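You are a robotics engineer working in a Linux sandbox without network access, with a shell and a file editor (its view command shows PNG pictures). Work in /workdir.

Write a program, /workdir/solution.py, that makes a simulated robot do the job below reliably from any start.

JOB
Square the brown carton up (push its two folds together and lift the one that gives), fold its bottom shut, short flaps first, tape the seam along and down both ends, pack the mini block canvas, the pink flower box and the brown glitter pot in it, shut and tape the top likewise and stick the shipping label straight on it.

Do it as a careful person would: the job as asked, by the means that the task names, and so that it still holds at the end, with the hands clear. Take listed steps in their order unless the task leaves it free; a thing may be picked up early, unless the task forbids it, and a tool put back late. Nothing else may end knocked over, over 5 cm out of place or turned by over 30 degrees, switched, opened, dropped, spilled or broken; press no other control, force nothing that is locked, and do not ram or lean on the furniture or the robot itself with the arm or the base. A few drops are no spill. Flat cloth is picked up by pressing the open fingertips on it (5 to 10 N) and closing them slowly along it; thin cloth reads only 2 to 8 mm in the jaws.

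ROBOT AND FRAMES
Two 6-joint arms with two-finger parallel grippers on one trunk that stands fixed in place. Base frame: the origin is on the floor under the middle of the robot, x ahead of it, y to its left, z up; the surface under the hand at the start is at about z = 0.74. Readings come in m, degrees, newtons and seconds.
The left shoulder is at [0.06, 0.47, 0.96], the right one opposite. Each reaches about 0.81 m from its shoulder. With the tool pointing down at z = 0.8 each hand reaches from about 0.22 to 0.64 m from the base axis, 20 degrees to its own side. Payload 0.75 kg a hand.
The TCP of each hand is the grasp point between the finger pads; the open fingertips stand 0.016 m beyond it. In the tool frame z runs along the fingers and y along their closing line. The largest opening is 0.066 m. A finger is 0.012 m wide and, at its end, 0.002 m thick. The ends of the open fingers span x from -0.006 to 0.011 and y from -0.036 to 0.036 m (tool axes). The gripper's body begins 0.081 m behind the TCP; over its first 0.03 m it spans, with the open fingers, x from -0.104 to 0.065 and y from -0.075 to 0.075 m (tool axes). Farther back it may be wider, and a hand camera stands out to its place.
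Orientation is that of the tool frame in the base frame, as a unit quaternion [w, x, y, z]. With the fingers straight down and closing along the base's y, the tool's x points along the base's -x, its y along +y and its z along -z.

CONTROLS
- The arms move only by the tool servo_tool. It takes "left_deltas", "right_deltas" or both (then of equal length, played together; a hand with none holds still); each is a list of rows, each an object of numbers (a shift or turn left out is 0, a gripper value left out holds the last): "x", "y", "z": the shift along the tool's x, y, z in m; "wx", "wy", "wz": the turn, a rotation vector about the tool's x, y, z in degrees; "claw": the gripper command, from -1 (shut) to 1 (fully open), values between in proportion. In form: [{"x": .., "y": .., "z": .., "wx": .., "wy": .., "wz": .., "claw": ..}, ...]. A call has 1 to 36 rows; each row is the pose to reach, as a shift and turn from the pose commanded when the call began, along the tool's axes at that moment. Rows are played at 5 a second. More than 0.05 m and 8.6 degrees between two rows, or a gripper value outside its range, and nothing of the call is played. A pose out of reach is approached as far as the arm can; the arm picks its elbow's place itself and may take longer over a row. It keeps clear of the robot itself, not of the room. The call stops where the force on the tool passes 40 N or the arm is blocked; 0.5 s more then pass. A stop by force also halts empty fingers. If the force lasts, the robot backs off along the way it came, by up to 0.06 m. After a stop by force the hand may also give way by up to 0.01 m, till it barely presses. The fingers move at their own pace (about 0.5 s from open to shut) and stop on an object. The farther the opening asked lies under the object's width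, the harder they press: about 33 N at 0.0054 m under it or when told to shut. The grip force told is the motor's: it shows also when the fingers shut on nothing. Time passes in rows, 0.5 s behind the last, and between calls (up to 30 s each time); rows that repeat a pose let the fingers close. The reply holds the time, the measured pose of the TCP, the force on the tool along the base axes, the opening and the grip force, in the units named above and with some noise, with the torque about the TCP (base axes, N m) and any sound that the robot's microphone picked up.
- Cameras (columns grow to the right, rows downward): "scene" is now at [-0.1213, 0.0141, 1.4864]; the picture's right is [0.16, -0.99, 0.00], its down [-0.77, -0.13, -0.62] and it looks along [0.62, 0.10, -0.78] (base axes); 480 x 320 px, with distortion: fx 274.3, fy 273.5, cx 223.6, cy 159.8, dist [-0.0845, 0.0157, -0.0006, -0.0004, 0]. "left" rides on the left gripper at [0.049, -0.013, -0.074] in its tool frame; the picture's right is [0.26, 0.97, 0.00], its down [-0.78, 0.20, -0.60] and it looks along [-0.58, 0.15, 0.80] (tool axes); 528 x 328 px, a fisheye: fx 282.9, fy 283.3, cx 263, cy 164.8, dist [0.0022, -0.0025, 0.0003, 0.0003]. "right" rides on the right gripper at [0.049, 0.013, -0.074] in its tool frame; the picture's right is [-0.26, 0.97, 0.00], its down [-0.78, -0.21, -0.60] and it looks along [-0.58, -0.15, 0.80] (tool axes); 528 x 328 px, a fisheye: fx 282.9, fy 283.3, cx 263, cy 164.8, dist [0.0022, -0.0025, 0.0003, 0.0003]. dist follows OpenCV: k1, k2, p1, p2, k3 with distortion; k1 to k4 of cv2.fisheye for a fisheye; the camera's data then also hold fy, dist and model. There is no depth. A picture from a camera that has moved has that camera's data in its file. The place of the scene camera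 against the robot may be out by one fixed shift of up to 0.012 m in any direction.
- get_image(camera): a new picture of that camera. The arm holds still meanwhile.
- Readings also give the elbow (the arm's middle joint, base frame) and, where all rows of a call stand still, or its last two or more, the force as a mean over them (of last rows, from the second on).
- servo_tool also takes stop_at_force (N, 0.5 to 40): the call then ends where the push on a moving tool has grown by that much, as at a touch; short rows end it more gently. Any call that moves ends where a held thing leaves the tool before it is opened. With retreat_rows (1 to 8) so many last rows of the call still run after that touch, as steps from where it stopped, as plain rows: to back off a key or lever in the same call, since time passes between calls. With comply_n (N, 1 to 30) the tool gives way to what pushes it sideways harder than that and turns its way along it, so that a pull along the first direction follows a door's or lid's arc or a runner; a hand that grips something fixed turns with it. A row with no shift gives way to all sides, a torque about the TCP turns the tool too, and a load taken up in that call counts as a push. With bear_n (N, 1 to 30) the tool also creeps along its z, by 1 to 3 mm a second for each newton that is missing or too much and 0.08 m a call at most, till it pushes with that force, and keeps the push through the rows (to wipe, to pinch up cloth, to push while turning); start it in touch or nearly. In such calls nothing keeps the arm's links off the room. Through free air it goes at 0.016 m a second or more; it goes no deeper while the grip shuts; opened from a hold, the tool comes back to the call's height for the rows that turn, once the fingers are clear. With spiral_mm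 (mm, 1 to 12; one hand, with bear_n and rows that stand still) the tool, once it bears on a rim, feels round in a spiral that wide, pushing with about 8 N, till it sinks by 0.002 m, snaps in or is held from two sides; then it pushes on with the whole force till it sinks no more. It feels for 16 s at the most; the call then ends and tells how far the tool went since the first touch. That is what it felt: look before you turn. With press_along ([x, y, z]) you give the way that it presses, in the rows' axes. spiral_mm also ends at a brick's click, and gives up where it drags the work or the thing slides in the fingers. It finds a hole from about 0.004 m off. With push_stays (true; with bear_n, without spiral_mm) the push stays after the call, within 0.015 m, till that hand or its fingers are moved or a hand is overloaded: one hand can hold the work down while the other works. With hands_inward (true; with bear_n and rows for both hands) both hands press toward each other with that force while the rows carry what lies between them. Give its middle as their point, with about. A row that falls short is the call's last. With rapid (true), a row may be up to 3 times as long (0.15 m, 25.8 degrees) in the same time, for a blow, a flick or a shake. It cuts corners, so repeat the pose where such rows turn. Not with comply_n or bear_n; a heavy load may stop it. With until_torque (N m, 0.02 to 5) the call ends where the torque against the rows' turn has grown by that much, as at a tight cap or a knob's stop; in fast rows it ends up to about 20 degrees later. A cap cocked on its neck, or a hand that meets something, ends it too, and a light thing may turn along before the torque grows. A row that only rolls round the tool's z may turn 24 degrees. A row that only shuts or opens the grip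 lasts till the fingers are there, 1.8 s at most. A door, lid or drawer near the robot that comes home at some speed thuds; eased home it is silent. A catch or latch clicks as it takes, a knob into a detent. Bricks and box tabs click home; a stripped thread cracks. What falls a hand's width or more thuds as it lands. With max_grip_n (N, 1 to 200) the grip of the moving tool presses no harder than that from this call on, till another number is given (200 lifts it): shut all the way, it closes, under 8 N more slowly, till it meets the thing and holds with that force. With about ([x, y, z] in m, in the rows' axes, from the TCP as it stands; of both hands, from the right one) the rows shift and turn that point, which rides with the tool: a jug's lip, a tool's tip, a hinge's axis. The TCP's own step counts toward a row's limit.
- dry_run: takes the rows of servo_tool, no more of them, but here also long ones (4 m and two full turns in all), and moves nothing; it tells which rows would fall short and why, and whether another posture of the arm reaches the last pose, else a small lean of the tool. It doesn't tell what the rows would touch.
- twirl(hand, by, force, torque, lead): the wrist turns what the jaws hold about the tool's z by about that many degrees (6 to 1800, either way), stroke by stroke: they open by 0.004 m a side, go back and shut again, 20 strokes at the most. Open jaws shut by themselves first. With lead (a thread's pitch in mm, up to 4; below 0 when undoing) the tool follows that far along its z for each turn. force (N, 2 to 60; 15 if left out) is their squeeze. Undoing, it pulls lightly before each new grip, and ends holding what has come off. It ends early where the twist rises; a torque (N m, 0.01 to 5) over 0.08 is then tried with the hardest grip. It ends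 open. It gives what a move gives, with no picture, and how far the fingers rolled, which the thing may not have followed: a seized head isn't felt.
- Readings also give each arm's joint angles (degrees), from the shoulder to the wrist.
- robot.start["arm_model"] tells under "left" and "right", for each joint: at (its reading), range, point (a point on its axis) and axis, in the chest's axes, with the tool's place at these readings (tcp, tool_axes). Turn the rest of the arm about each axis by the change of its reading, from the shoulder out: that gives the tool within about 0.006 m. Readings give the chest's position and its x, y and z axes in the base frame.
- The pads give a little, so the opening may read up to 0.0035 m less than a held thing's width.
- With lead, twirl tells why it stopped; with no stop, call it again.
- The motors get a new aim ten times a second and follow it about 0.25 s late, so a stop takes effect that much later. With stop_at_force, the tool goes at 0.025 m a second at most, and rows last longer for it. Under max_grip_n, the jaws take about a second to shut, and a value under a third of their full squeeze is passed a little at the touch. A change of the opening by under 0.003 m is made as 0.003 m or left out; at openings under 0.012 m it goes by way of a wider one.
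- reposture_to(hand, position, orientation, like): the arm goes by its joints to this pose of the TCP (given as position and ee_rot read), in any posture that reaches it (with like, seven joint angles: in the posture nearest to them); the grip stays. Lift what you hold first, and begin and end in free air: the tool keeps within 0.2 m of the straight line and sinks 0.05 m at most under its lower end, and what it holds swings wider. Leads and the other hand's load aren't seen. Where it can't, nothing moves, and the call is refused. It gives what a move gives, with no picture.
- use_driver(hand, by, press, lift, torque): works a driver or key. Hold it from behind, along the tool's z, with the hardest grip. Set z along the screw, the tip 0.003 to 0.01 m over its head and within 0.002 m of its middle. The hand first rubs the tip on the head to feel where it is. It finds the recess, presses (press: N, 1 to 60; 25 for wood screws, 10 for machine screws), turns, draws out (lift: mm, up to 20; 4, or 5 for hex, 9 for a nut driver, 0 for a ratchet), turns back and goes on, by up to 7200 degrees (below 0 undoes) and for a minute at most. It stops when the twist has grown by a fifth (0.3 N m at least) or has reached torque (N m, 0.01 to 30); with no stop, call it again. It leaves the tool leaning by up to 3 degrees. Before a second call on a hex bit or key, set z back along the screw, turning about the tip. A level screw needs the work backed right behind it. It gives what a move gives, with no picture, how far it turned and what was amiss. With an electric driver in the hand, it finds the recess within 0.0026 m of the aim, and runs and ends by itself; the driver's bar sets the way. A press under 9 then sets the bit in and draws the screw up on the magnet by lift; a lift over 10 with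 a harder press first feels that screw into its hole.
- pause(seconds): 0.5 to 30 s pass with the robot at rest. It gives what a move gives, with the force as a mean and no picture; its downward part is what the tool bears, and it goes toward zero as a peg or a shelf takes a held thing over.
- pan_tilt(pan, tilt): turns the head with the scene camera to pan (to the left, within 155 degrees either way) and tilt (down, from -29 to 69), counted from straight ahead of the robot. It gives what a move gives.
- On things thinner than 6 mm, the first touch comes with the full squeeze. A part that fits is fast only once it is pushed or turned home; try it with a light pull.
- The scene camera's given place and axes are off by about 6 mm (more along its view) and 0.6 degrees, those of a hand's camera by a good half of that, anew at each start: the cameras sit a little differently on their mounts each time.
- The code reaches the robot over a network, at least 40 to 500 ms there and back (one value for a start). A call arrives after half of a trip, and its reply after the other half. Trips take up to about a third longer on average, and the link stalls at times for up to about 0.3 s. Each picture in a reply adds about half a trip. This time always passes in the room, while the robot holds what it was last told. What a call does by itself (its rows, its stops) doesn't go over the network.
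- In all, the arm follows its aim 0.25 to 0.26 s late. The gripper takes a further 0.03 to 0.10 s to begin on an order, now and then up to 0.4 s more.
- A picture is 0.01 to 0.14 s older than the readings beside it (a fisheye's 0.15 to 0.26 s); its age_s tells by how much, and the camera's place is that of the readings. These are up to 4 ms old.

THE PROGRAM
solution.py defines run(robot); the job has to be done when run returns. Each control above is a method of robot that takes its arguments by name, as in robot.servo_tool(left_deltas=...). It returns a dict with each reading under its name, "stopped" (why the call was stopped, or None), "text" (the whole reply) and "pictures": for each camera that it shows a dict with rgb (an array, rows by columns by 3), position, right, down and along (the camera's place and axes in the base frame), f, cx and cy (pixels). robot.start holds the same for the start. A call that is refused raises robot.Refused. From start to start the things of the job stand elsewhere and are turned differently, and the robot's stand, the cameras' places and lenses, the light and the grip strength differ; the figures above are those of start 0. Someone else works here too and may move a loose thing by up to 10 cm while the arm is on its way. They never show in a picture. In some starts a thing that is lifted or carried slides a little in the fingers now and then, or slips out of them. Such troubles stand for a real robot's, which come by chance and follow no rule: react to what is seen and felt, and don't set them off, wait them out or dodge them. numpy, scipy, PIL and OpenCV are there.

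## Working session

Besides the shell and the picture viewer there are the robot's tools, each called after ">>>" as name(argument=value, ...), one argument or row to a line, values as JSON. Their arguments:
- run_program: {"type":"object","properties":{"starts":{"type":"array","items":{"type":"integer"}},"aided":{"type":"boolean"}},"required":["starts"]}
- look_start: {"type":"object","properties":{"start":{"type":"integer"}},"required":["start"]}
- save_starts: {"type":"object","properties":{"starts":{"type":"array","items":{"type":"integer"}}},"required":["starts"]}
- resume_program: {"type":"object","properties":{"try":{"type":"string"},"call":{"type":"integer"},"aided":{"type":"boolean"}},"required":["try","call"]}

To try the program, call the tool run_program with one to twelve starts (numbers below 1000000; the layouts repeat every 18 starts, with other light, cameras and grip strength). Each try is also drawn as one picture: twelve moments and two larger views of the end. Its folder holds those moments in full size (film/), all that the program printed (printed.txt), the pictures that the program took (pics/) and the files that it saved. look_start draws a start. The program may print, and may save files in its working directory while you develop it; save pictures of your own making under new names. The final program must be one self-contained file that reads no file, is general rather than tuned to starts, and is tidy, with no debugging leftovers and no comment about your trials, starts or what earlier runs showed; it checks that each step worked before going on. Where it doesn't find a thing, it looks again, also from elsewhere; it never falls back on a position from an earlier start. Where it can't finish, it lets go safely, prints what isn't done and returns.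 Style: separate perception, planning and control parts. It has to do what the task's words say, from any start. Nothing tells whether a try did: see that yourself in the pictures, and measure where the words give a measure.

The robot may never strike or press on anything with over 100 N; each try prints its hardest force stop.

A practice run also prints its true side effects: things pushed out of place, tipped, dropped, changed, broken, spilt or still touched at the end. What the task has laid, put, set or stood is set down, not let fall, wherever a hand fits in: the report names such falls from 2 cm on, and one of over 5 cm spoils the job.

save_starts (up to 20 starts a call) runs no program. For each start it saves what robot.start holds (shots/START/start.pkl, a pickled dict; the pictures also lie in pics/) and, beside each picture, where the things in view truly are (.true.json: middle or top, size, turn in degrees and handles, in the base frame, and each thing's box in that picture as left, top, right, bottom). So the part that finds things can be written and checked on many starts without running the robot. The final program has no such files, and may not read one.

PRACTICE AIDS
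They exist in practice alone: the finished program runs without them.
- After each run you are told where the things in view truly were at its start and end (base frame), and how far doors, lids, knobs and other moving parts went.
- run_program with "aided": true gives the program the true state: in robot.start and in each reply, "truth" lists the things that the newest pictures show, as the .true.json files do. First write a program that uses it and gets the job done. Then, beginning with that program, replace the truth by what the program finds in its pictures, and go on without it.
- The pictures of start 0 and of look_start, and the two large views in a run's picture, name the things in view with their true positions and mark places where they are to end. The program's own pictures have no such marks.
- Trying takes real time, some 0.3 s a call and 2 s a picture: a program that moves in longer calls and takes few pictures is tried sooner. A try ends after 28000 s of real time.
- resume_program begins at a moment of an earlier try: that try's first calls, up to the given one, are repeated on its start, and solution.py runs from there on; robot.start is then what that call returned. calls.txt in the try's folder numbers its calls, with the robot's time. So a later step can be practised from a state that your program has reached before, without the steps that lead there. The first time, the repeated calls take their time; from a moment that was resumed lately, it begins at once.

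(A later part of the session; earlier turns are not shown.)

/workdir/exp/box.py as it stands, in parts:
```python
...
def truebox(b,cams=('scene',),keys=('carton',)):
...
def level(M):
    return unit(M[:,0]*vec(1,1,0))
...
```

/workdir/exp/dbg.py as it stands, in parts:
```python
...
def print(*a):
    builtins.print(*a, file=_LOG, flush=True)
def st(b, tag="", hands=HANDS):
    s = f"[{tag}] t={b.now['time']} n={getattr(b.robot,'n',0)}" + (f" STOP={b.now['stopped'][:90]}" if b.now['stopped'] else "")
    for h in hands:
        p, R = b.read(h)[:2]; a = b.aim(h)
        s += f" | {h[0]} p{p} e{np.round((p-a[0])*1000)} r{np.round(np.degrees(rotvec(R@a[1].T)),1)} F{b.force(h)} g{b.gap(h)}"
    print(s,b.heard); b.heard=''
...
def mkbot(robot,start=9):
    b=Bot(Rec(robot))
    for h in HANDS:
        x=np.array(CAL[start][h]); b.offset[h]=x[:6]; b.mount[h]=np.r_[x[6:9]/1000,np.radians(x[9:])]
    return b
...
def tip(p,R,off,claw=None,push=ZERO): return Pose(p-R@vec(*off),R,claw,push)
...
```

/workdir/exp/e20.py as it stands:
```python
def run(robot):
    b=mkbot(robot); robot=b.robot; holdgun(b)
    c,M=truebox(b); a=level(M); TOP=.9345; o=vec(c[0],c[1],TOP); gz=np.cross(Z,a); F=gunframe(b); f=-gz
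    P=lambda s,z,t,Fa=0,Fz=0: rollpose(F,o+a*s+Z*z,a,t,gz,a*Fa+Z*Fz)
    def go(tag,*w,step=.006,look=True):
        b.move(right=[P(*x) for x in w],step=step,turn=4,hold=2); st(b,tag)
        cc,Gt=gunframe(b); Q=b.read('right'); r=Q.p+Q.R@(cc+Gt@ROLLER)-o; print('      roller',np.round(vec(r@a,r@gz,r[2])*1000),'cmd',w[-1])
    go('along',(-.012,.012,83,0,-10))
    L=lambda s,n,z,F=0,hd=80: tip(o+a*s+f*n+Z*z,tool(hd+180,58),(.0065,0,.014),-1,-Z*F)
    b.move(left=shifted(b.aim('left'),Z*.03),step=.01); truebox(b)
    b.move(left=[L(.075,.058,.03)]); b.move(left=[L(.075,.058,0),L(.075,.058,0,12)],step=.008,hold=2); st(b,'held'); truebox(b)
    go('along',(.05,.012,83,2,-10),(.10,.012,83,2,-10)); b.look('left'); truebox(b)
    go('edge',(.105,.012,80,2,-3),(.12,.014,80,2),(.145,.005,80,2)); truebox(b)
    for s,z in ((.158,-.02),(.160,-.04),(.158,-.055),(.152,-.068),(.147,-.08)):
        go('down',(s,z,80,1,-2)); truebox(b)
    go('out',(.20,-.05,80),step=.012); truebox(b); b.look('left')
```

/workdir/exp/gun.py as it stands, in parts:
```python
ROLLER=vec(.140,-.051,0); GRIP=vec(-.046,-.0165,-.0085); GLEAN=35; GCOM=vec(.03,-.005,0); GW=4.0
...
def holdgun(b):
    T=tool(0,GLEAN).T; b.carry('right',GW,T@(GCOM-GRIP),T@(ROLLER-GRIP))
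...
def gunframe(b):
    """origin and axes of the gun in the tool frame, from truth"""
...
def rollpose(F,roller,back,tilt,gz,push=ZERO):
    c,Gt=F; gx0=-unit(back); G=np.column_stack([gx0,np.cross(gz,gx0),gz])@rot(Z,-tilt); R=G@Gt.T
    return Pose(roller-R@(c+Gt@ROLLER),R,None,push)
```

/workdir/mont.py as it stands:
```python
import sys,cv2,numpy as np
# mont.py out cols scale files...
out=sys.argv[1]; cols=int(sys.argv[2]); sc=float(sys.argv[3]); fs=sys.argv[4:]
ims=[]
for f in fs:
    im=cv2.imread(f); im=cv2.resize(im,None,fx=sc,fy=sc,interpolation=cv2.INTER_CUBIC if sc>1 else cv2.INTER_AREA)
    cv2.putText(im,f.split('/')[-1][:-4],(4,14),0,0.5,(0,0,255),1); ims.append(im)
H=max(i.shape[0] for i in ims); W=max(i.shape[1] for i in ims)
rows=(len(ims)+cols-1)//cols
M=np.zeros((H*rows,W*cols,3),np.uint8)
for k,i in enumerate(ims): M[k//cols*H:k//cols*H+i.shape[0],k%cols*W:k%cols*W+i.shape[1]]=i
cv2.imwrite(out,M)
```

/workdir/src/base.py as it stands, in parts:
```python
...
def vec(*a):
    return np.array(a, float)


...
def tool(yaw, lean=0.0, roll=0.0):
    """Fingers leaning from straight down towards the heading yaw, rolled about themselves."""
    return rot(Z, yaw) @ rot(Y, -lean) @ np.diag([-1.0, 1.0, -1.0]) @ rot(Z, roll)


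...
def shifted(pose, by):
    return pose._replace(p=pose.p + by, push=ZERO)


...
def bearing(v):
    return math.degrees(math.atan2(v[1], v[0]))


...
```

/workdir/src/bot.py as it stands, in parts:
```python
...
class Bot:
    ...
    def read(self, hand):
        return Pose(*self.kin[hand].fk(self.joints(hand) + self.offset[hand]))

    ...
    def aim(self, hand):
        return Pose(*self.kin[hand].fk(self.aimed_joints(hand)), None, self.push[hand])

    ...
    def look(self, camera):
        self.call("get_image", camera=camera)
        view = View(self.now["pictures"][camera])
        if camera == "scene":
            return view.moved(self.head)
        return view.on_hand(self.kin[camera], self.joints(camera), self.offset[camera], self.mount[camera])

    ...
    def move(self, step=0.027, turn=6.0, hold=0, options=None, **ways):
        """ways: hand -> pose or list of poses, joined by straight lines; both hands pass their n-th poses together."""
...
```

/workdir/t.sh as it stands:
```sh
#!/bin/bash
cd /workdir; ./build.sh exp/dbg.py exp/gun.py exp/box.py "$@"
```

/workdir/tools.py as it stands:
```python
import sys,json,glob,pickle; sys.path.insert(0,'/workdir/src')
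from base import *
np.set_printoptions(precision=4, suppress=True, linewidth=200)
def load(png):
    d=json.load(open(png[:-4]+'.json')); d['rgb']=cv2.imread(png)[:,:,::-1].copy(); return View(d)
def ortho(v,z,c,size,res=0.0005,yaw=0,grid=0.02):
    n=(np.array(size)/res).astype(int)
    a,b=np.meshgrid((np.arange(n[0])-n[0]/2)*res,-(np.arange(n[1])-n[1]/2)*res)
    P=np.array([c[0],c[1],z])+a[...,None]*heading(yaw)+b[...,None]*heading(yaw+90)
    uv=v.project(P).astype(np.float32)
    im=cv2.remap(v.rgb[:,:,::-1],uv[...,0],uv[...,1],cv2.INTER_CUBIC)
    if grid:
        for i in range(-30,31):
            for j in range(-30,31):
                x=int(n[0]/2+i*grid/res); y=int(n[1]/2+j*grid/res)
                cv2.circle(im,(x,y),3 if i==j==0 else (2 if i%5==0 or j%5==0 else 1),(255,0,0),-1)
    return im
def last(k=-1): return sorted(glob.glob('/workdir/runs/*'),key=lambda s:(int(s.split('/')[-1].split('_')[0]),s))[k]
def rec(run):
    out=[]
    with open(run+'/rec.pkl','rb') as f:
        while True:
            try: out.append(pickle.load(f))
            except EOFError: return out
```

View /workdir/v/a.png

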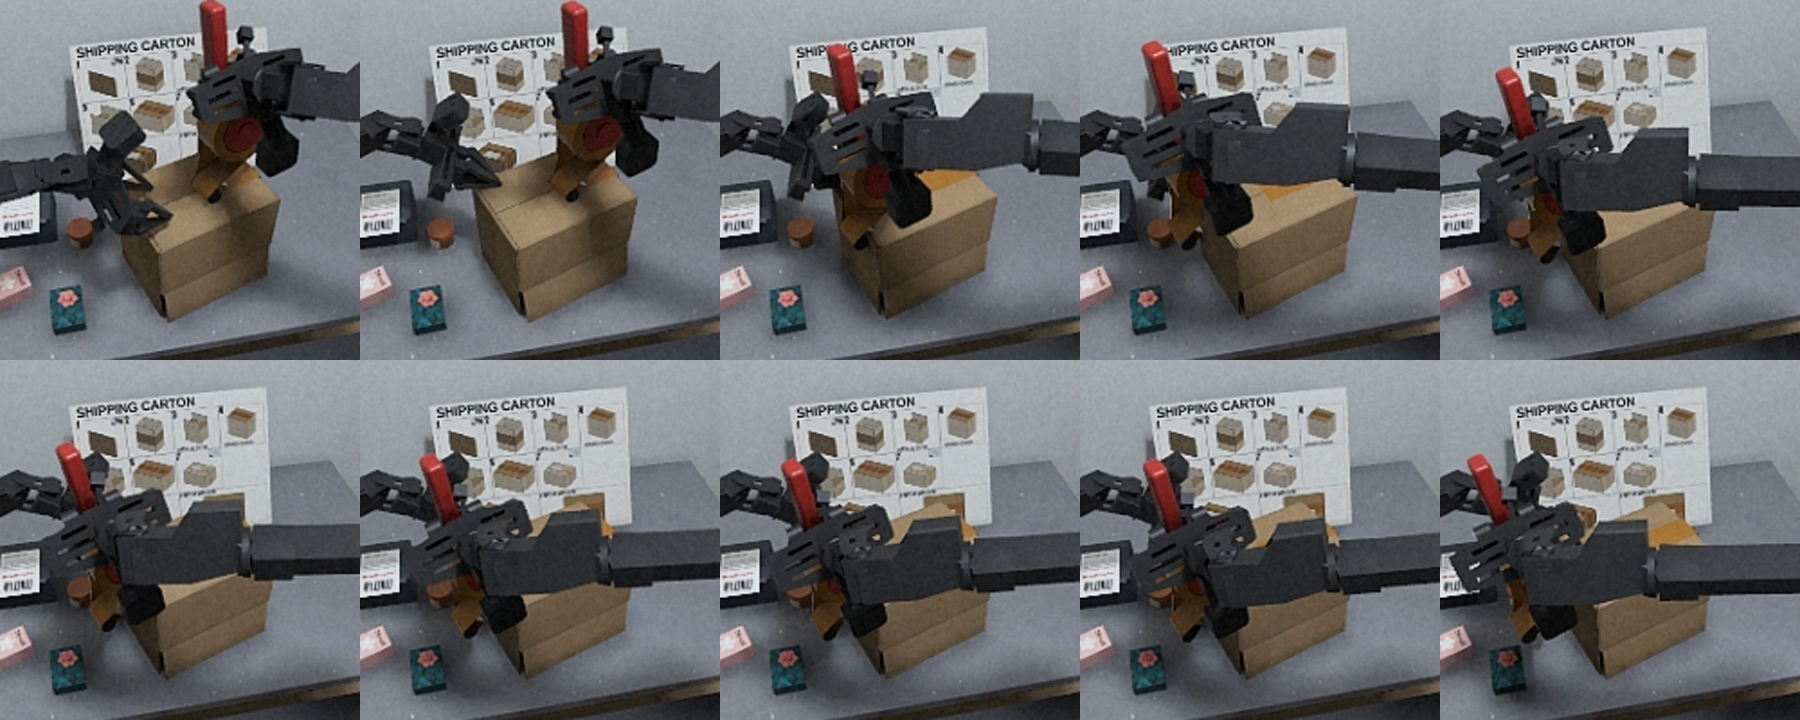

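```bash
cd /workdir
python3 mont.py v/a.png 6 0.5 $(ls runs/003_start0/pics/*.png runs/004_start6/pics/*.png runs/005_start6/pics/*.png runs/002_start1/pics/*.png| grep -v scene | head -36); ls runs/00[2-5]*/pics/*.png | grep -v scene | head -36 | tr '\n' ' '
```

```text
runs/002_start1/pics/000_left.png runs/002_start1/pics/000_right.png runs/003_start0/pics/000_left.png runs/003_start0/pics/000_right.png runs/003_start0/pics/004_right.png runs/003_start0/pics/006_right.png runs/003_start0/pics/008_right.png runs/003_start0/pics/011_right.png runs/003_start0/pics/013_right.png runs/003_start0/pics/015_right.png runs/003_start0/pics/018_left.png runs/004_start6/pics/000_left.png runs/004_start6/pics/000_right.png runs/005_start6/pics/000_left.png runs/005_start6/pics/000_right.png runs/005_start6/pics/002_right.png runs/005_start6/pics/004_right.png runs/005_start6/pics/007_right.png runs/005_start6/pics/011_right.png runs/005_start6/pics/013_right.png runs/005_start6/pics/016_right.png runs/005_start6/pics/018_right.png runs/005_start6/pics/021_right.png runs/005_start6/pics/023_right.png runs/005_start6/pics/026_right.png 
```

View /workdir/v/a.png

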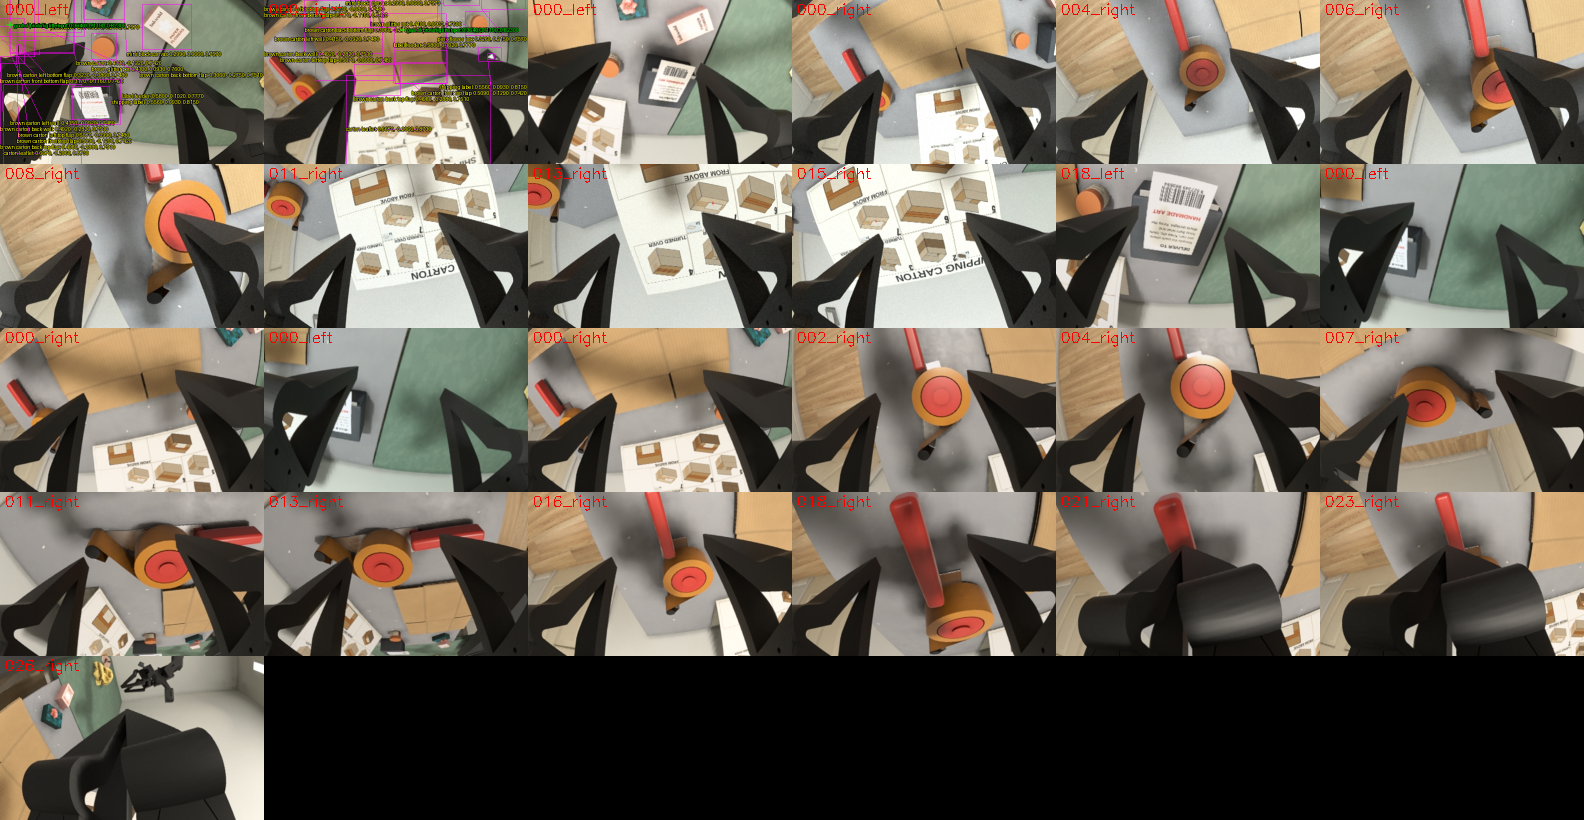

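```bash
cd /workdir; python3 - <<'EOF'
import cv2,numpy as np
a=cv2.imread('runs/003_start0/pics/015_right.png')[::-1,::-1]
b=cv2.imread('runs/003_start0/pics/013_right.png')[::-1,::-1]
c=cv2.imread('runs/003_start0/pics/011_right.png')[::-1,::-1]
im=np.hstack([cv2.resize(x,None,fx=2.2,fy=2.2,interpolation=cv2.INTER_CUBIC) for x in (a[:,130:470],b[:,0:330])])
cv2.imwrite('v/a.png',im)
EOF
```

```text
(no output)
```

View /workdir/v/a.png

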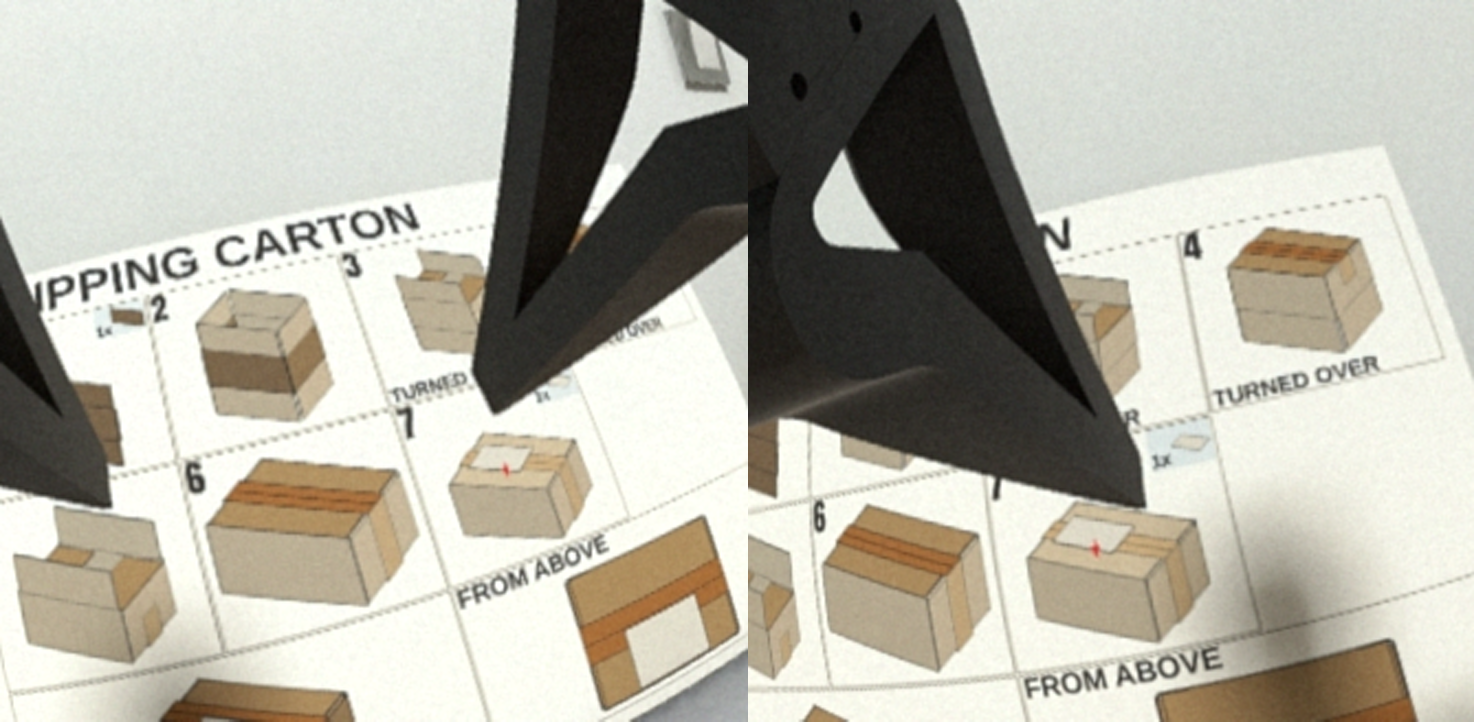

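```bash
cd /workdir; cat > exp/e21.py <<'EOF'
def run(robot):
    b=mkbot(robot); robot=b.robot; holdgun(b)
    c,M=truebox(b); a=level(M); TOP=.9345; o=vec(c[0],c[1],TOP); gz=np.cross(Z,a); F=gunframe(b); f=-gz
    bias=np.zeros(3)
    P=lambda s,z,t,Fa=0,Fz=0: rollpose(F,o+a*s+Z*z+bias,a,t,gz,a*Fa+Z*Fz)
    def where():
        cc,Gt=F; Q=b.read('right'); r=Q.p+Q.R@(cc+Gt@ROLLER)-o; G=Q.R@Gt
        return vec(r@a,r@gz,r[2]),math.degrees(math.atan2(-G[2,0],-G[:,0]@a))
    def go(tag,*w,step=.006,look=True):
        nonlocal F
        b.move(right=[P(*x) for x in w],step=step,turn=4,hold=2); h=b.heard; st(b,tag,['right'])
        if look: F=gunframe(b)
        r,t=where(); print('      roller',np.round(r*1000),round(t,1),'cmd',np.round(w[-1],3)); return h
    go('front',(-.15,-.045,88),step=.015)
    go('touch',(-.1255,-.045,88),(-.1255,-.045,88,6))
    go('up',(-.1255,-.02,88,6,2),(-.1255,-.005,88,5,3),(-.1255,.022,85,0,3),(-.10,.022,83,1),(-.097,.012,83,1,-7),(-.05,.012,83,2,-7)); truebox(b)
    L=lambda s,n,z,F=0,hd=80: tip(o+a*s+f*n+Z*z,tool(hd+180,58),(.0065,0,.014),-1,-Z*F)
    b.move(left=shifted(b.aim('left'),Z*.03),step=.01); truebox(b)
    b.move(left=[L(.075,.058,.03)]); b.move(left=[L(.075,.058,0),L(.075,.058,0,6)],step=.008,hold=2); st(b,'held'); truebox(b)
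    go('along',(.02,.012,83,2,-7)); truebox(b)
    go('along',(.085,.012,83,2,-7)); truebox(b)
    go('edge',(.09,.016,83,2),(.13,.016,83,2))
    def arc(R,ph,T):
        c,s=math.cos(math.radians(ph)),math.sin(math.radians(ph))
        return (.1135+R*c+.012*s,-R*s+.012*c,83,T*c,-T*s)
    for R,ph in ((.05,0),(.052,20),(.054,35),(.056,45),(.057,50),(.058,55),(.059,60),(.06,65),(.061,70),(.062,75)):
        h=go('arc',arc(R,ph,2),look=False)
        r,t=where(); d=vec(r[0]-.1135,r[2]); Rr=math.sqrt(d@d-.012**2); an=math.degrees(math.atan2(-d[1],d[0])+math.atan2(.012,Rr))
        print('      length',round(Rr,4),'angle',round(an,1),'rel',round(an+t,1))
        if 'snap' in h: break
    truebox(b)
    go('out',(.20,-.04,83),step=.012); truebox(b); b.look('left')
    go('up',(.20,.06,83),step=.02); truebox(b); b.look('left')
    b.move(right=[P(.05,.1,83),P(-.2,.1,83)]); truebox(b)
    b.move(left=shifted(b.aim('left'),Z*.04),step=.01)
    b.move(left=tip(o+a*.22+Z*.04,tool(bearing(a)+180,70),(0,0,0),1)); truebox(b); b.look('left')
EOF
./t.sh exp/e21.py; python3 sim.py runs/043_start9 | tail -5; tail -3 runs/043_start9/calls.txt; grep -n "^96" runs/043_start9/calls.txt
```

```text
113 297.0 s servo_tool
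114 297.2 s get_image
115 297.5 s get_image
96:96 278.2 s servo_toolTraceback (most recent call last):
  File "/workdir/sim.py", line 40, in <module>
    runpy.run_path('/workdir/solution.py')['run'](f); print('ok',round(f.t),'s')
    ~~~~~~~~~~~~~~~~~~~~~~~~~~~~~~~~~~~~~~~~~~~~~^^^
  File "/workdir/solution.py", line 643, in run
    b.move(right=[P(.05,.1,83),P(-.2,.1,83)]); truebox(b)
    ~~~~~~^^^^^^^^^^^^^^^^^^^^^^^^^^^^^^^^^^^
  File "/workdir/solution.py", line 338, in move
    last[h] = self.solve(h, pose, last[h])
              ~~~~~~~~~~^^^^^^^^^^^^^^^^^^
  File "/workdir/solution.py", line 324, in solve
    raise Unreachable(f"the {hand} hand does not reach {np.round(pose[0], 3)} (joints {np.round(q)})")
<run_path>.Unreachable: the right hand does not reach [ 0.49  -0.343  1.223] (joints [ 18. -13.  89. 176. -49.  -3.])
```

```bash
cd /workdir; sed -i 's/P(-.2,.1,83)/P(-.2,.1,65)/' exp/e21.py; ./t.sh exp/e21.py; python3 sim.py runs/043_start9 | tail -1
```

```text
ok 55 s
```

>>> resume_program(
  try="043_start9",
  call=96,
  aided=true,
)

```text
start 9: the program ran to its end; ended at 338 s after 47 calls; force stops 0; side effects: tape gun is still touched; picture: runs/046_start9/film.png
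truly, at the start (base frame, m): brown carton middle [0.435, -0.09, 0.742], turned -90.0 degrees; mini block canvas middle [0.35, 0.1, 0.757], turned -87.0 degrees; brown carton inside top [0.385, -0.09, 0.823], turned -90.0 degrees; pink flower box middle [0.408, 0.21, 0.757], turned -159.0 degrees; brown glitter pot middle [0.517, 0.065, 0.76], turned 143.0 degrees; shipping label middle [0.545, 0.175, 0.815], turned -90.0 degrees; label feeder middle [0.571, 0.175, 0.777], turned -90.0 degrees; brown carton left bottom flap middle [0.343, -0.06, 0.748], turned to 0.0 degrees (shut 90.0, open 0.0); brown carton back bottom flap middle [0.339, -0.25, 0.751], turned to 0.0 degrees (shut 90.0, open 0.0); brown carton front bottom flap middle [0.339, -0.09, 0.742], turned to 0.0 degrees (shut 90.0, open 0.0); brown carton left wall middle [0.435, -0.06, 0.748], turned to 2.0 degrees (shut 90.0, open 0.0); brown carton back wall middle [0.435, -0.25, 0.751], turned to 178.0 degrees (shut 90.0, open 0.0); brown carton left top flap middle [0.527, -0.06, 0.748], turned to 0.0 degrees (shut 90.0, open 0.0); brown carton front top flap middle [0.531, -0.09, 0.742], turned to 0.0 degrees (shut 90.0, open 0.0); brown carton back top flap middle [0.531, -0.25, 0.751], turned to 0.0 degrees (shut 90.0, open 0.0)
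truly, at the end (base frame, m): brown carton middle [0.335, -0.172, 0.876], turned -71.0 degrees; mini block canvas middle [0.35, 0.1, 0.757], turned -87.0 degrees; brown carton inside top [0.412, -0.145, 0.926], turned -71.0 degrees; pink flower box middle [0.408, 0.21, 0.757], turned -159.0 degrees; brown glitter pot middle [0.517, 0.065, 0.76], turned 143.0 degrees; shipping label middle [0.545, 0.175, 0.815], turned -90.0 degrees; red tape gun middle [0.474, -0.323, 1.181], turned -65.0 degrees; brown carton left wall middle [0.376, -0.04, 0.876], turned to 89.7 degrees (shut 90.0, open 0.0); brown carton left bottom flap middle [0.389, -0.078, 0.928], turned to 90.1 degrees (shut 90.0, open 0.0); brown carton left top flap middle [0.376, -0.04, 0.784], turned to -0.0 degrees (shut 90.0, open 0.0); brown carton back bottom flap middle [0.451, -0.133, 0.932], turned to 90.3 degrees (shut 90.0, open 0.0); brown carton front bottom flap middle [0.373, -0.159, 0.932], turned to 90.3 degrees (shut 90.0, open 0.0); brown carton back wall middle [0.49, -0.119, 0.876], turned to 90.3 degrees (shut 90.0, open 0.0); brown carton back top flap middle [0.485, -0.121, 0.78], turned to 6.9 degrees (shut 90.0, open 0.0); brown carton front top flap middle [0.334, -0.172, 0.78], turned to -0.1 degrees (shut 90.0, open 0.0); label feeder middle [0.571, 0.175, 0.777], turned -90.0 degrees
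truly, parts that move: brown carton left bottom flap turns from 90 (shut) to 0 (open) degrees: 0 at the start, 0 to 90.3 on the way, 90.1 at the end; brown carton back bottom flap turns from 90 (shut) to 0 (open) degrees: 0 at the start, 0 to 90.3 on the way, 90.3 at the end; brown carton front bottom flap turns from 90 (shut) to 0 (open) degrees: 0 at the start, 0 to 90.3 on the way, 90.3 at the end; brown carton left wall turns from 90 (shut) to 0 (open) degrees: 2 at the start, 2 to 89.7 on the way, 89.7 at the end; brown carton back wall turns from 90 (shut) to 0 (open) degrees: 178 at the start, 90.3 to 178 on the way, 90.3 at the end; brown carton left top flap turns from 90 (shut) to 0 (open) degrees: 0 at the start, 0 to 0 on the way, -0 at the end; brown carton front top flap turns from 90 (shut) to 0 (open) degrees: 0 at the start, -6.8 to 0 on the way, -0.1 at the end; brown carton back top flap turns from 90 (shut) to 0 (open) degrees: 0 at the start, 0 to 6.9 on the way, 6.9 at the end
```

```bash
cd /workdir; R=runs/046_start9; cut -c1-200 $R/log.txt | grep -v "gun lean"; python3 mont.py v/a.png 3 1.15 $(ls $R/pics/*.png | grep -v right | tail -8 | sed -n '2,3p;4p;6,8p')
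```

```text
    box [ 0.412 -0.146  0.876] a [-0.322  0.947  0.   ] u [-0.002 -0.001 -1.   ] res 0.0006  bBf=90 bw=90 fBf=90 ftf=-0 lBf=90 ltf=-0 lw=90 rBf=90 rw=90 []
[front] t=280.5 n=3 | r p[ 0.476 -0.311  1.075] e[-1. -0. -1.] r[ 0.6 -0.4  0.2] F[10.3  4.6 -4.2] g0.0217 
      roller [-149.   -3.  -45.] 88.4 cmd [-0.15  -0.045 88.   ]
[touch] t=283.2 n=5 | r p[ 0.466 -0.282  1.076] e[-2.  6.  1.] r[ 1.6 -0.6  1.3] F[ -5.1 -10.   -4.6] g0.0223 heard: rip
      roller [-117.   -1.  -43.] 89.3 cmd [-0.126 -0.045 88.     6.   ]
[up] t=290.6 n=7 | r p[ 0.437 -0.198  1.135] e[-1.  1.  2.] r[ 0.2 -0.7  0.3] F[-1.8 -5.8  6.2] g0.0217 heard: rip, rip, rip
      roller [-46.   1.  12.] 83.0 cmd [-0.05   0.012 83.     2.    -7.   ]
    box [ 0.415 -0.145  0.876] a [-0.325  0.946 -0.   ] u [-0.003 -0.001 -1.   ] res 0.0003  bBf=90 bw=90 fBf=90 ftf=-2 lBf=90 ltf=-0 lw=90 rBf=90 []
    box [ 0.415 -0.145  0.876] a [-0.325  0.946 -0.   ] u [-0.003 -0.001 -1.   ] res 0.0003  bBf=90 bw=90 fBf=90 ftf=-2 lBf=90 ltf=-0 lw=90 rBf=90 []
[held] t=297.0 n=13 | l p[ 0.449 -0.047  0.951] e[5. 1. 4.] r[-0.2 -0.4 -0.5] F[ 8.3 -7.5 18.2] g0.0 | r p[ 0.437 -0.197  1.135] e[-1.  2.  2.] r[ 0.4 -0.7  0.3] F[-1.6 -4.3  6.7] g0.0217 
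    box [ 0.415 -0.145  0.876] a [-0.325  0.946 -0.   ] u [-0.003 -0.001 -1.   ] res 0.0003  bBf=90 bw=90 fBf=90 ftf=-2 lBf=90 ltf=-0 lw=90 rBf=90 []
[along] t=300.8 n=15 | r p[ 0.414 -0.133  1.135] e[-3.  3. -0.] r[ 1.3 -0.2  0.1] F[-1.5 -6.1  4.8] g0.0217 heard: rip
      roller [28.  5. 11.] 84.1 cmd [ 0.02   0.012 83.     2.    -7.   ]
    box [ 0.421 -0.143  0.875] a [-0.325  0.946  0.001] u [-0.008 -0.002 -1.   ] res 0.0006  bBf=90 bw=90 fBf=90 ftf=-6 lBf=90 ltf=-0 lw=90 []
[along] t=304.6 n=18 | r p[ 0.394 -0.072  1.134] e[-3.  2. -2.] r[1.1 0.1 0.3] F[-1.7 -7.   5. ] g0.0217 heard: snap
      roller [91.  5. 11.] 84.1 cmd [ 0.085  0.012 83.     2.    -7.   ]
    box [ 0.422 -0.142  0.875] a [-0.324  0.946 -0.001] u [-0.01  -0.004 -1.   ] res 0.0006  bBf=90 bw=90 fBf=90 ftf=-7 lBf=90 ltf=-0 lw=90 []
[edge] t=308.3 n=21 | r p[ 0.373 -0.026  1.14 ] e[-8.  5.  0.] r[2.6 0.6 1. ] F[ -3.8 -11.   -8.5] g0.0217 
      roller [146.   4.  17.] 85.6 cmd [ 0.13   0.016 83.     2.   ]
[arc] t=310.8 n=23 | r p[0.361 0.004 1.135] e[-9.  4. -1.] r[2.5 0.3 0.8] F[ -2.7 -13.3  -8.4] g0.0217 
      roller [178.   6.  12.] 85.4 cmd [ 0.164  0.012 83.     2.    -0.   ]
      length 0.0643 angle 0.4 rel 85.8
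[arc] t=312.7 n=24 | r p[0.361 0.008 1.116] e[-9.  5. -2.] r[2.5 0.5 0.6] F[0.1 0.1 0.7] g0.0217 
      roller [182.   6.  -7.] 85.5 cmd [ 0.166 -0.007 83.     1.879 -0.684]
      length 0.0678 angle 16.2 rel 101.7
[arc] t=314.4 n=25 | r p[0.362 0.006 1.1  ] e[-9.  5. -3.] r[1.8 0.6 0.8] F[-0.8  1.1  0.9] g0.0217 
      roller [178.   7. -23.] 84.9 cmd [ 0.165 -0.021 83.     1.638 -1.147]
      length 0.0675 angle 29.9 rel 114.7
[arc] t=315.9 n=26 | r p[0.366 0.002 1.089] e[-6.  4. -3.] r[1.6 0.4 0.6] F[0.7 4.  0. ] g0.0217 
      roller [172.   4. -34.] 84.6 cmd [ 0.162 -0.031 83.     1.414 -1.414]
      length 0.0666 angle 40.1 rel 124.7
[arc] t=317.3 n=27 | r p[ 0.367 -0.001  1.083] e[-5.  3. -5.] r[1.3 0.5 0.4] F[ 3.6 10.3 -2.5] g0.0217 
      roller [168.   4. -41.] 84.4 cmd [ 0.159 -0.036 83.     1.286 -1.532]
      length 0.0672 angle 46.7 rel 131.1
[arc] t=318.6 n=28 | r p[ 0.367 -0.004  1.075] e[-6.  2. -8.] r[0.9 0.6 0.6] F[ 5.  16.7 -3.2] g0.0217 
      roller [164.   6. -48.] 84.0 cmd [ 0.157 -0.041 83.     1.147 -1.638]
      length 0.0686 angle 53.4 rel 137.4
[arc] t=319.9 n=29 | r p[ 0.367 -0.006  1.074] e[-7.  3. -4.] r[1.7 0.5 0.7] F[ 3.2 11.7 -4.1] g0.0217 
      roller [164.   6. -49.] 84.7 cmd [ 0.153 -0.045 83.     1.    -1.732]
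      length 0.0695 angle 53.6 rel 138.3
[arc] t=321.1 n=30 | r p[ 0.366 -0.008  1.075] e[-10.   5.   0.] r[2.1 0.4 1. ] F[ 2.6 16.3 -0.9] g0.0217 
      roller [165.   7. -48.] 85.1 cmd [ 0.15  -0.049 83.     0.845 -1.813]
      length 0.0694 angle 53.3 rel 138.4
[arc] t=322.4 n=31 | r p[ 0.365 -0.01   1.075] e[-11.   7.   5.] r[2.8 0.2 1. ] F[ 2.5 15.5  1.3] g0.0217 
      roller [165.   7. -48.] 85.7 cmd [ 0.146 -0.053 83.     0.684 -1.879]
      length 0.0689 angle 52.8 rel 138.5
[arc] t=323.7 n=32 | r p[ 0.365 -0.012  1.075] e[-13.   9.   8.] r[ 3.3 -0.   1.4] F[ 1.8 15.3  3.5] g0.0217 
      roller [164.   7. -48.] 86.1 cmd [ 0.141 -0.057 83.     0.518 -1.932]
      length 0.0686 angle 53.7 rel 139.8
    box [ 0.422 -0.142  0.875] a [-0.323  0.946 -0.001] u [-0.011 -0.005 -1.   ] res 0.0008  bBf=90 bw=90 fBf=90 ftf=-4 lBf=90 ltf=-0 lw=90 []
[out] t=326.3 n=34 | r p[0.357 0.032 1.081] e[-2. -2. -3.] r[ 0.8 -0.1  0. ] F[ -2.5 -14.4  -6.7] g0.0217 
      roller [202.  10. -43.] 83.8 cmd [ 0.2  -0.04 83.  ]
    box [ 0.423 -0.142  0.875] a [-0.325  0.946  0.   ] u [-0.012 -0.004 -1.   ] res 0.0007  bBf=90 bw=90 fBf=90 ftf=-4 lBf=90 ltf=-0 lw=90 rw=90 []
[up] t=329.6 n=38 | r p[0.358 0.033 1.184] e[-2. -2.  0.] r[ 0.7 -0.2  0. ] F[ -3.8 -15.  -10.5] g0.0217 
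      roller [200.  -1.  61.] 83.6 cmd [ 0.2   0.06 83.  ]
    box [ 0.423 -0.142  0.875] a [-0.325  0.946  0.   ] u [-0.012 -0.004 -1.   ] res 0.0007  bBf=90 bw=90 fBf=90 ftf=-4 lBf=90 ltf=-0 lw=90 rw=90 []
    box [ 0.423 -0.142  0.875] a [-0.325  0.946  0.   ] u [-0.012 -0.004 -1.   ] res 0.0007  bBf=90 bw=90 fBf=90 ftf=-4 lBf=90 ltf=-0 lw=90 rw=90 []
    box [ 0.412 -0.146  0.876] a [-0.325  0.946  0.001] u [-0.001  0.001 -1.   ] res 0.0006  bBf=90 bw=90 fBf=90 ftf=-0 lBf=90 ltf=-0 lw=90 rw=90 []
```

View /workdir/v/a.png

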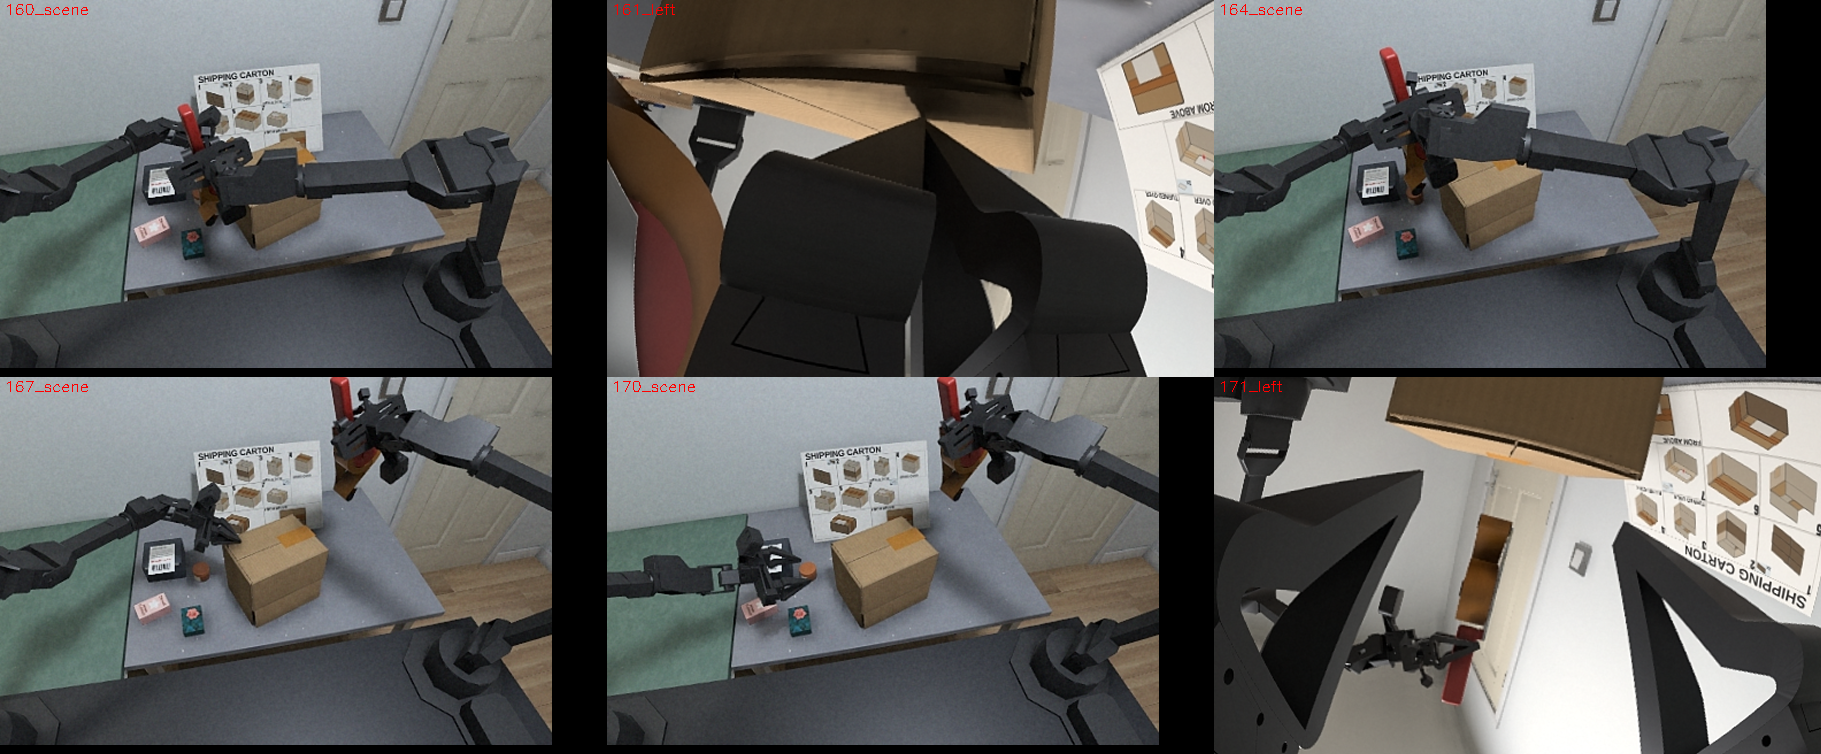

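```bash
cd /workdir; python3 - <<'EOF'
s=open('exp/e21.py').read()
i=s.index("    go('up',(-.1255,-.02"); j=s.index("    truebox(b)\n    go('out'")
s=s[:i]+'''    T=62
    go('up',(-.1255,-.02,88,6,2),(-.1255,-.005,88,5,3),(-.1255,.022,80,0,3),(-.10,.022,T,1),(-.097,.012,T,1,-7),(-.05,.012,T,2,-7)); truebox(b)
    L=lambda s,n,z,F=0,hd=80: tip(o+a*s+f*n+Z*z,tool(hd+180,58),(.0065,0,.014),-1,-Z*F)
    b.move(left=shifted(b.aim('left'),Z*.03),step=.01); truebox(b)
    b.move(left=[L(.065,.062,.03,0,72)]); b.move(left=[L(.065,.062,0,0,72),L(.065,.062,0,6,72)],step=.008,hold=2); st(b,'held'); truebox(b)
    go('along',(.02,.012,T,2,-7)); truebox(b)
    go('along',(.09,.012,T,2,-7)); truebox(b)
    go('edge',(.095,.015,T,2),(.16,.012,T,2))
    for k,t in enumerate(range(T+4,105,4)):
        h=go('tilt',(.162+.002*k,.012,t,2),look=False)
        if 'snap' in h: break
'''+s[j:].replace("(.20,-.04,83)","(.22,.02,83)").replace("(.20,.06,83)","(.22,.08,83)")
open('exp/e22.py','w').write(s)
EOF
./t.sh exp/e22.py; python3 sim.py runs/043_start9 | tail -1
```

```text
Traceback (most recent call last):
  File "/workdir/sim.py", line 40, in <module>
    runpy.run_path('/workdir/solution.py')['run'](f); print('ok',round(f.t),'s')
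    ~~~~~~~~~~~~~~~~~~~~~~~~~~~~~~~~~~~~~~~~~~~~~^^^
  File "/workdir/solution.py", line 632, in run
    go('edge',(.095,.015,T,2),(.16,.012,T,2))
    ~~^^^^^^^^^^^^^^^^^^^^^^^^^^^^^^^^^^^^^^^
  File "/workdir/solution.py", line 620, in go
    b.move(right=[P(*x) for x in w],step=step,turn=4,hold=2); h=b.heard; st(b,tag,['right'])
    ~~~~~~^^^^^^^^^^^^^^^^^^^^^^^^^^^^^^^^^^^^^^^^^^^^^^^^^^
  File "/workdir/solution.py", line 338, in move
    last[h] = self.solve(h, pose, last[h])
              ~~~~~~~~~~^^^^^^^^^^^^^^^^^^
  File "/workdir/solution.py", line 324, in solve
    raise Unreachable(f"the {hand} hand does not reach {np.round(pose[0], 3)} (joints {np.round(q)})")
<run_path>.Unreachable: the right hand does not reach [0.351 0.063 1.127] (joints [ 77.  53.  11. 123. -93.  28.])
```

```bash
cd /workdir; sed -i 's/T=62/T=68/; s/(.16,.012,T,2))/(.15,.012,T+2,2))/; s/range(T+4,105,4)/range(T+5,105,3)/; s/.162+.002\*k/.154+.004*k/; s/(.22,.02,83)/(.21,.02,86)/; s/(.22,.08,83)/(.21,.08,86)/' exp/e22.py; ./t.sh exp/e22.py; python3 sim.py runs/043_start9 2>&1| tail -1
```

```text
ok 58 s
```

>>> resume_program(
  try="043_start9",
  call=96,
  aided=true,
)

```text
start 9: the program ran to its end; ended at 341 s after 49 calls; force stops 0; side effects: tape gun is still touched; picture: runs/047_start9/film.png
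truly, at the start (base frame, m): brown carton middle [0.435, -0.09, 0.742], turned -90.0 degrees; mini block canvas middle [0.35, 0.1, 0.757], turned -87.0 degrees; brown carton inside top [0.385, -0.09, 0.823], turned -90.0 degrees; pink flower box middle [0.408, 0.21, 0.757], turned -159.0 degrees; brown glitter pot middle [0.517, 0.065, 0.76], turned 143.0 degrees; shipping label middle [0.545, 0.175, 0.815], turned -90.0 degrees; label feeder middle [0.571, 0.175, 0.777], turned -90.0 degrees; brown carton left bottom flap middle [0.343, -0.06, 0.748], turned to 0.0 degrees (shut 90.0, open 0.0); brown carton back bottom flap middle [0.339, -0.25, 0.751], turned to 0.0 degrees (shut 90.0, open 0.0); brown carton front bottom flap middle [0.339, -0.09, 0.742], turned to 0.0 degrees (shut 90.0, open 0.0); brown carton left wall middle [0.435, -0.06, 0.748], turned to 2.0 degrees (shut 90.0, open 0.0); brown carton back wall middle [0.435, -0.25, 0.751], turned to 178.0 degrees (shut 90.0, open 0.0); brown carton left top flap middle [0.527, -0.06, 0.748], turned to 0.0 degrees (shut 90.0, open 0.0); brown carton front top flap middle [0.531, -0.09, 0.742], turned to 0.0 degrees (shut 90.0, open 0.0); brown carton back top flap middle [0.531, -0.25, 0.751], turned to 0.0 degrees (shut 90.0, open 0.0)
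truly, at the end (base frame, m): brown carton middle [0.334, -0.173, 0.876], turned -71.0 degrees; mini block canvas middle [0.35, 0.1, 0.757], turned -87.0 degrees; brown carton inside top [0.411, -0.146, 0.926], turned -71.0 degrees; pink flower box middle [0.408, 0.21, 0.757], turned -159.0 degrees; brown glitter pot middle [0.517, 0.065, 0.76], turned 143.0 degrees; shipping label middle [0.545, 0.175, 0.815], turned -90.0 degrees; red tape gun middle [0.472, -0.326, 1.182], turned -70.0 degrees; brown carton left wall middle [0.375, -0.04, 0.876], turned to 89.7 degrees (shut 90.0, open 0.0); brown carton left bottom flap middle [0.388, -0.079, 0.928], turned to 90.0 degrees (shut 90.0, open 0.0); brown carton left top flap middle [0.374, -0.04, 0.784], turned to -0.0 degrees (shut 90.0, open 0.0); brown carton back bottom flap middle [0.45, -0.133, 0.932], turned to 90.3 degrees (shut 90.0, open 0.0); brown carton front bottom flap middle [0.372, -0.159, 0.932], turned to 90.2 degrees (shut 90.0, open 0.0); brown carton back wall middle [0.489, -0.12, 0.876], turned to 90.3 degrees (shut 90.0, open 0.0); brown carton back top flap middle [0.484, -0.121, 0.78], turned to 6.1 degrees (shut 90.0, open 0.0); brown carton front top flap middle [0.333, -0.173, 0.78], turned to -0.3 degrees (shut 90.0, open 0.0); label feeder middle [0.571, 0.175, 0.777], turned -90.0 degrees
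truly, parts that move: brown carton left bottom flap turns from 90 (shut) to 0 (open) degrees: 0 at the start, 0 to 90.2 on the way, 90 at the end; brown carton back bottom flap turns from 90 (shut) to 0 (open) degrees: 0 at the start, 0 to 90.3 on the way, 90.3 at the end; brown carton front bottom flap turns from 90 (shut) to 0 (open) degrees: 0 at the start, 0 to 90.3 on the way, 90.2 at the end; brown carton left wall turns from 90 (shut) to 0 (open) degrees: 2 at the start, 2 to 89.7 on the way, 89.7 at the end; brown carton back wall turns from 90 (shut) to 0 (open) degrees: 178 at the start, 90.3 to 178 on the way, 90.3 at the end; brown carton left top flap turns from 90 (shut) to 0 (open) degrees: 0 at the start, 0 to 0 on the way, -0 at the end; brown carton front top flap turns from 90 (shut) to 0 (open) degrees: 0 at the start, -6.5 to 0 on the way, -0.3 at the end; brown carton back top flap turns from 90 (shut) to 0 (open) degrees: 0 at the start, 0 to 6.1 on the way, 6.1 at the end
```

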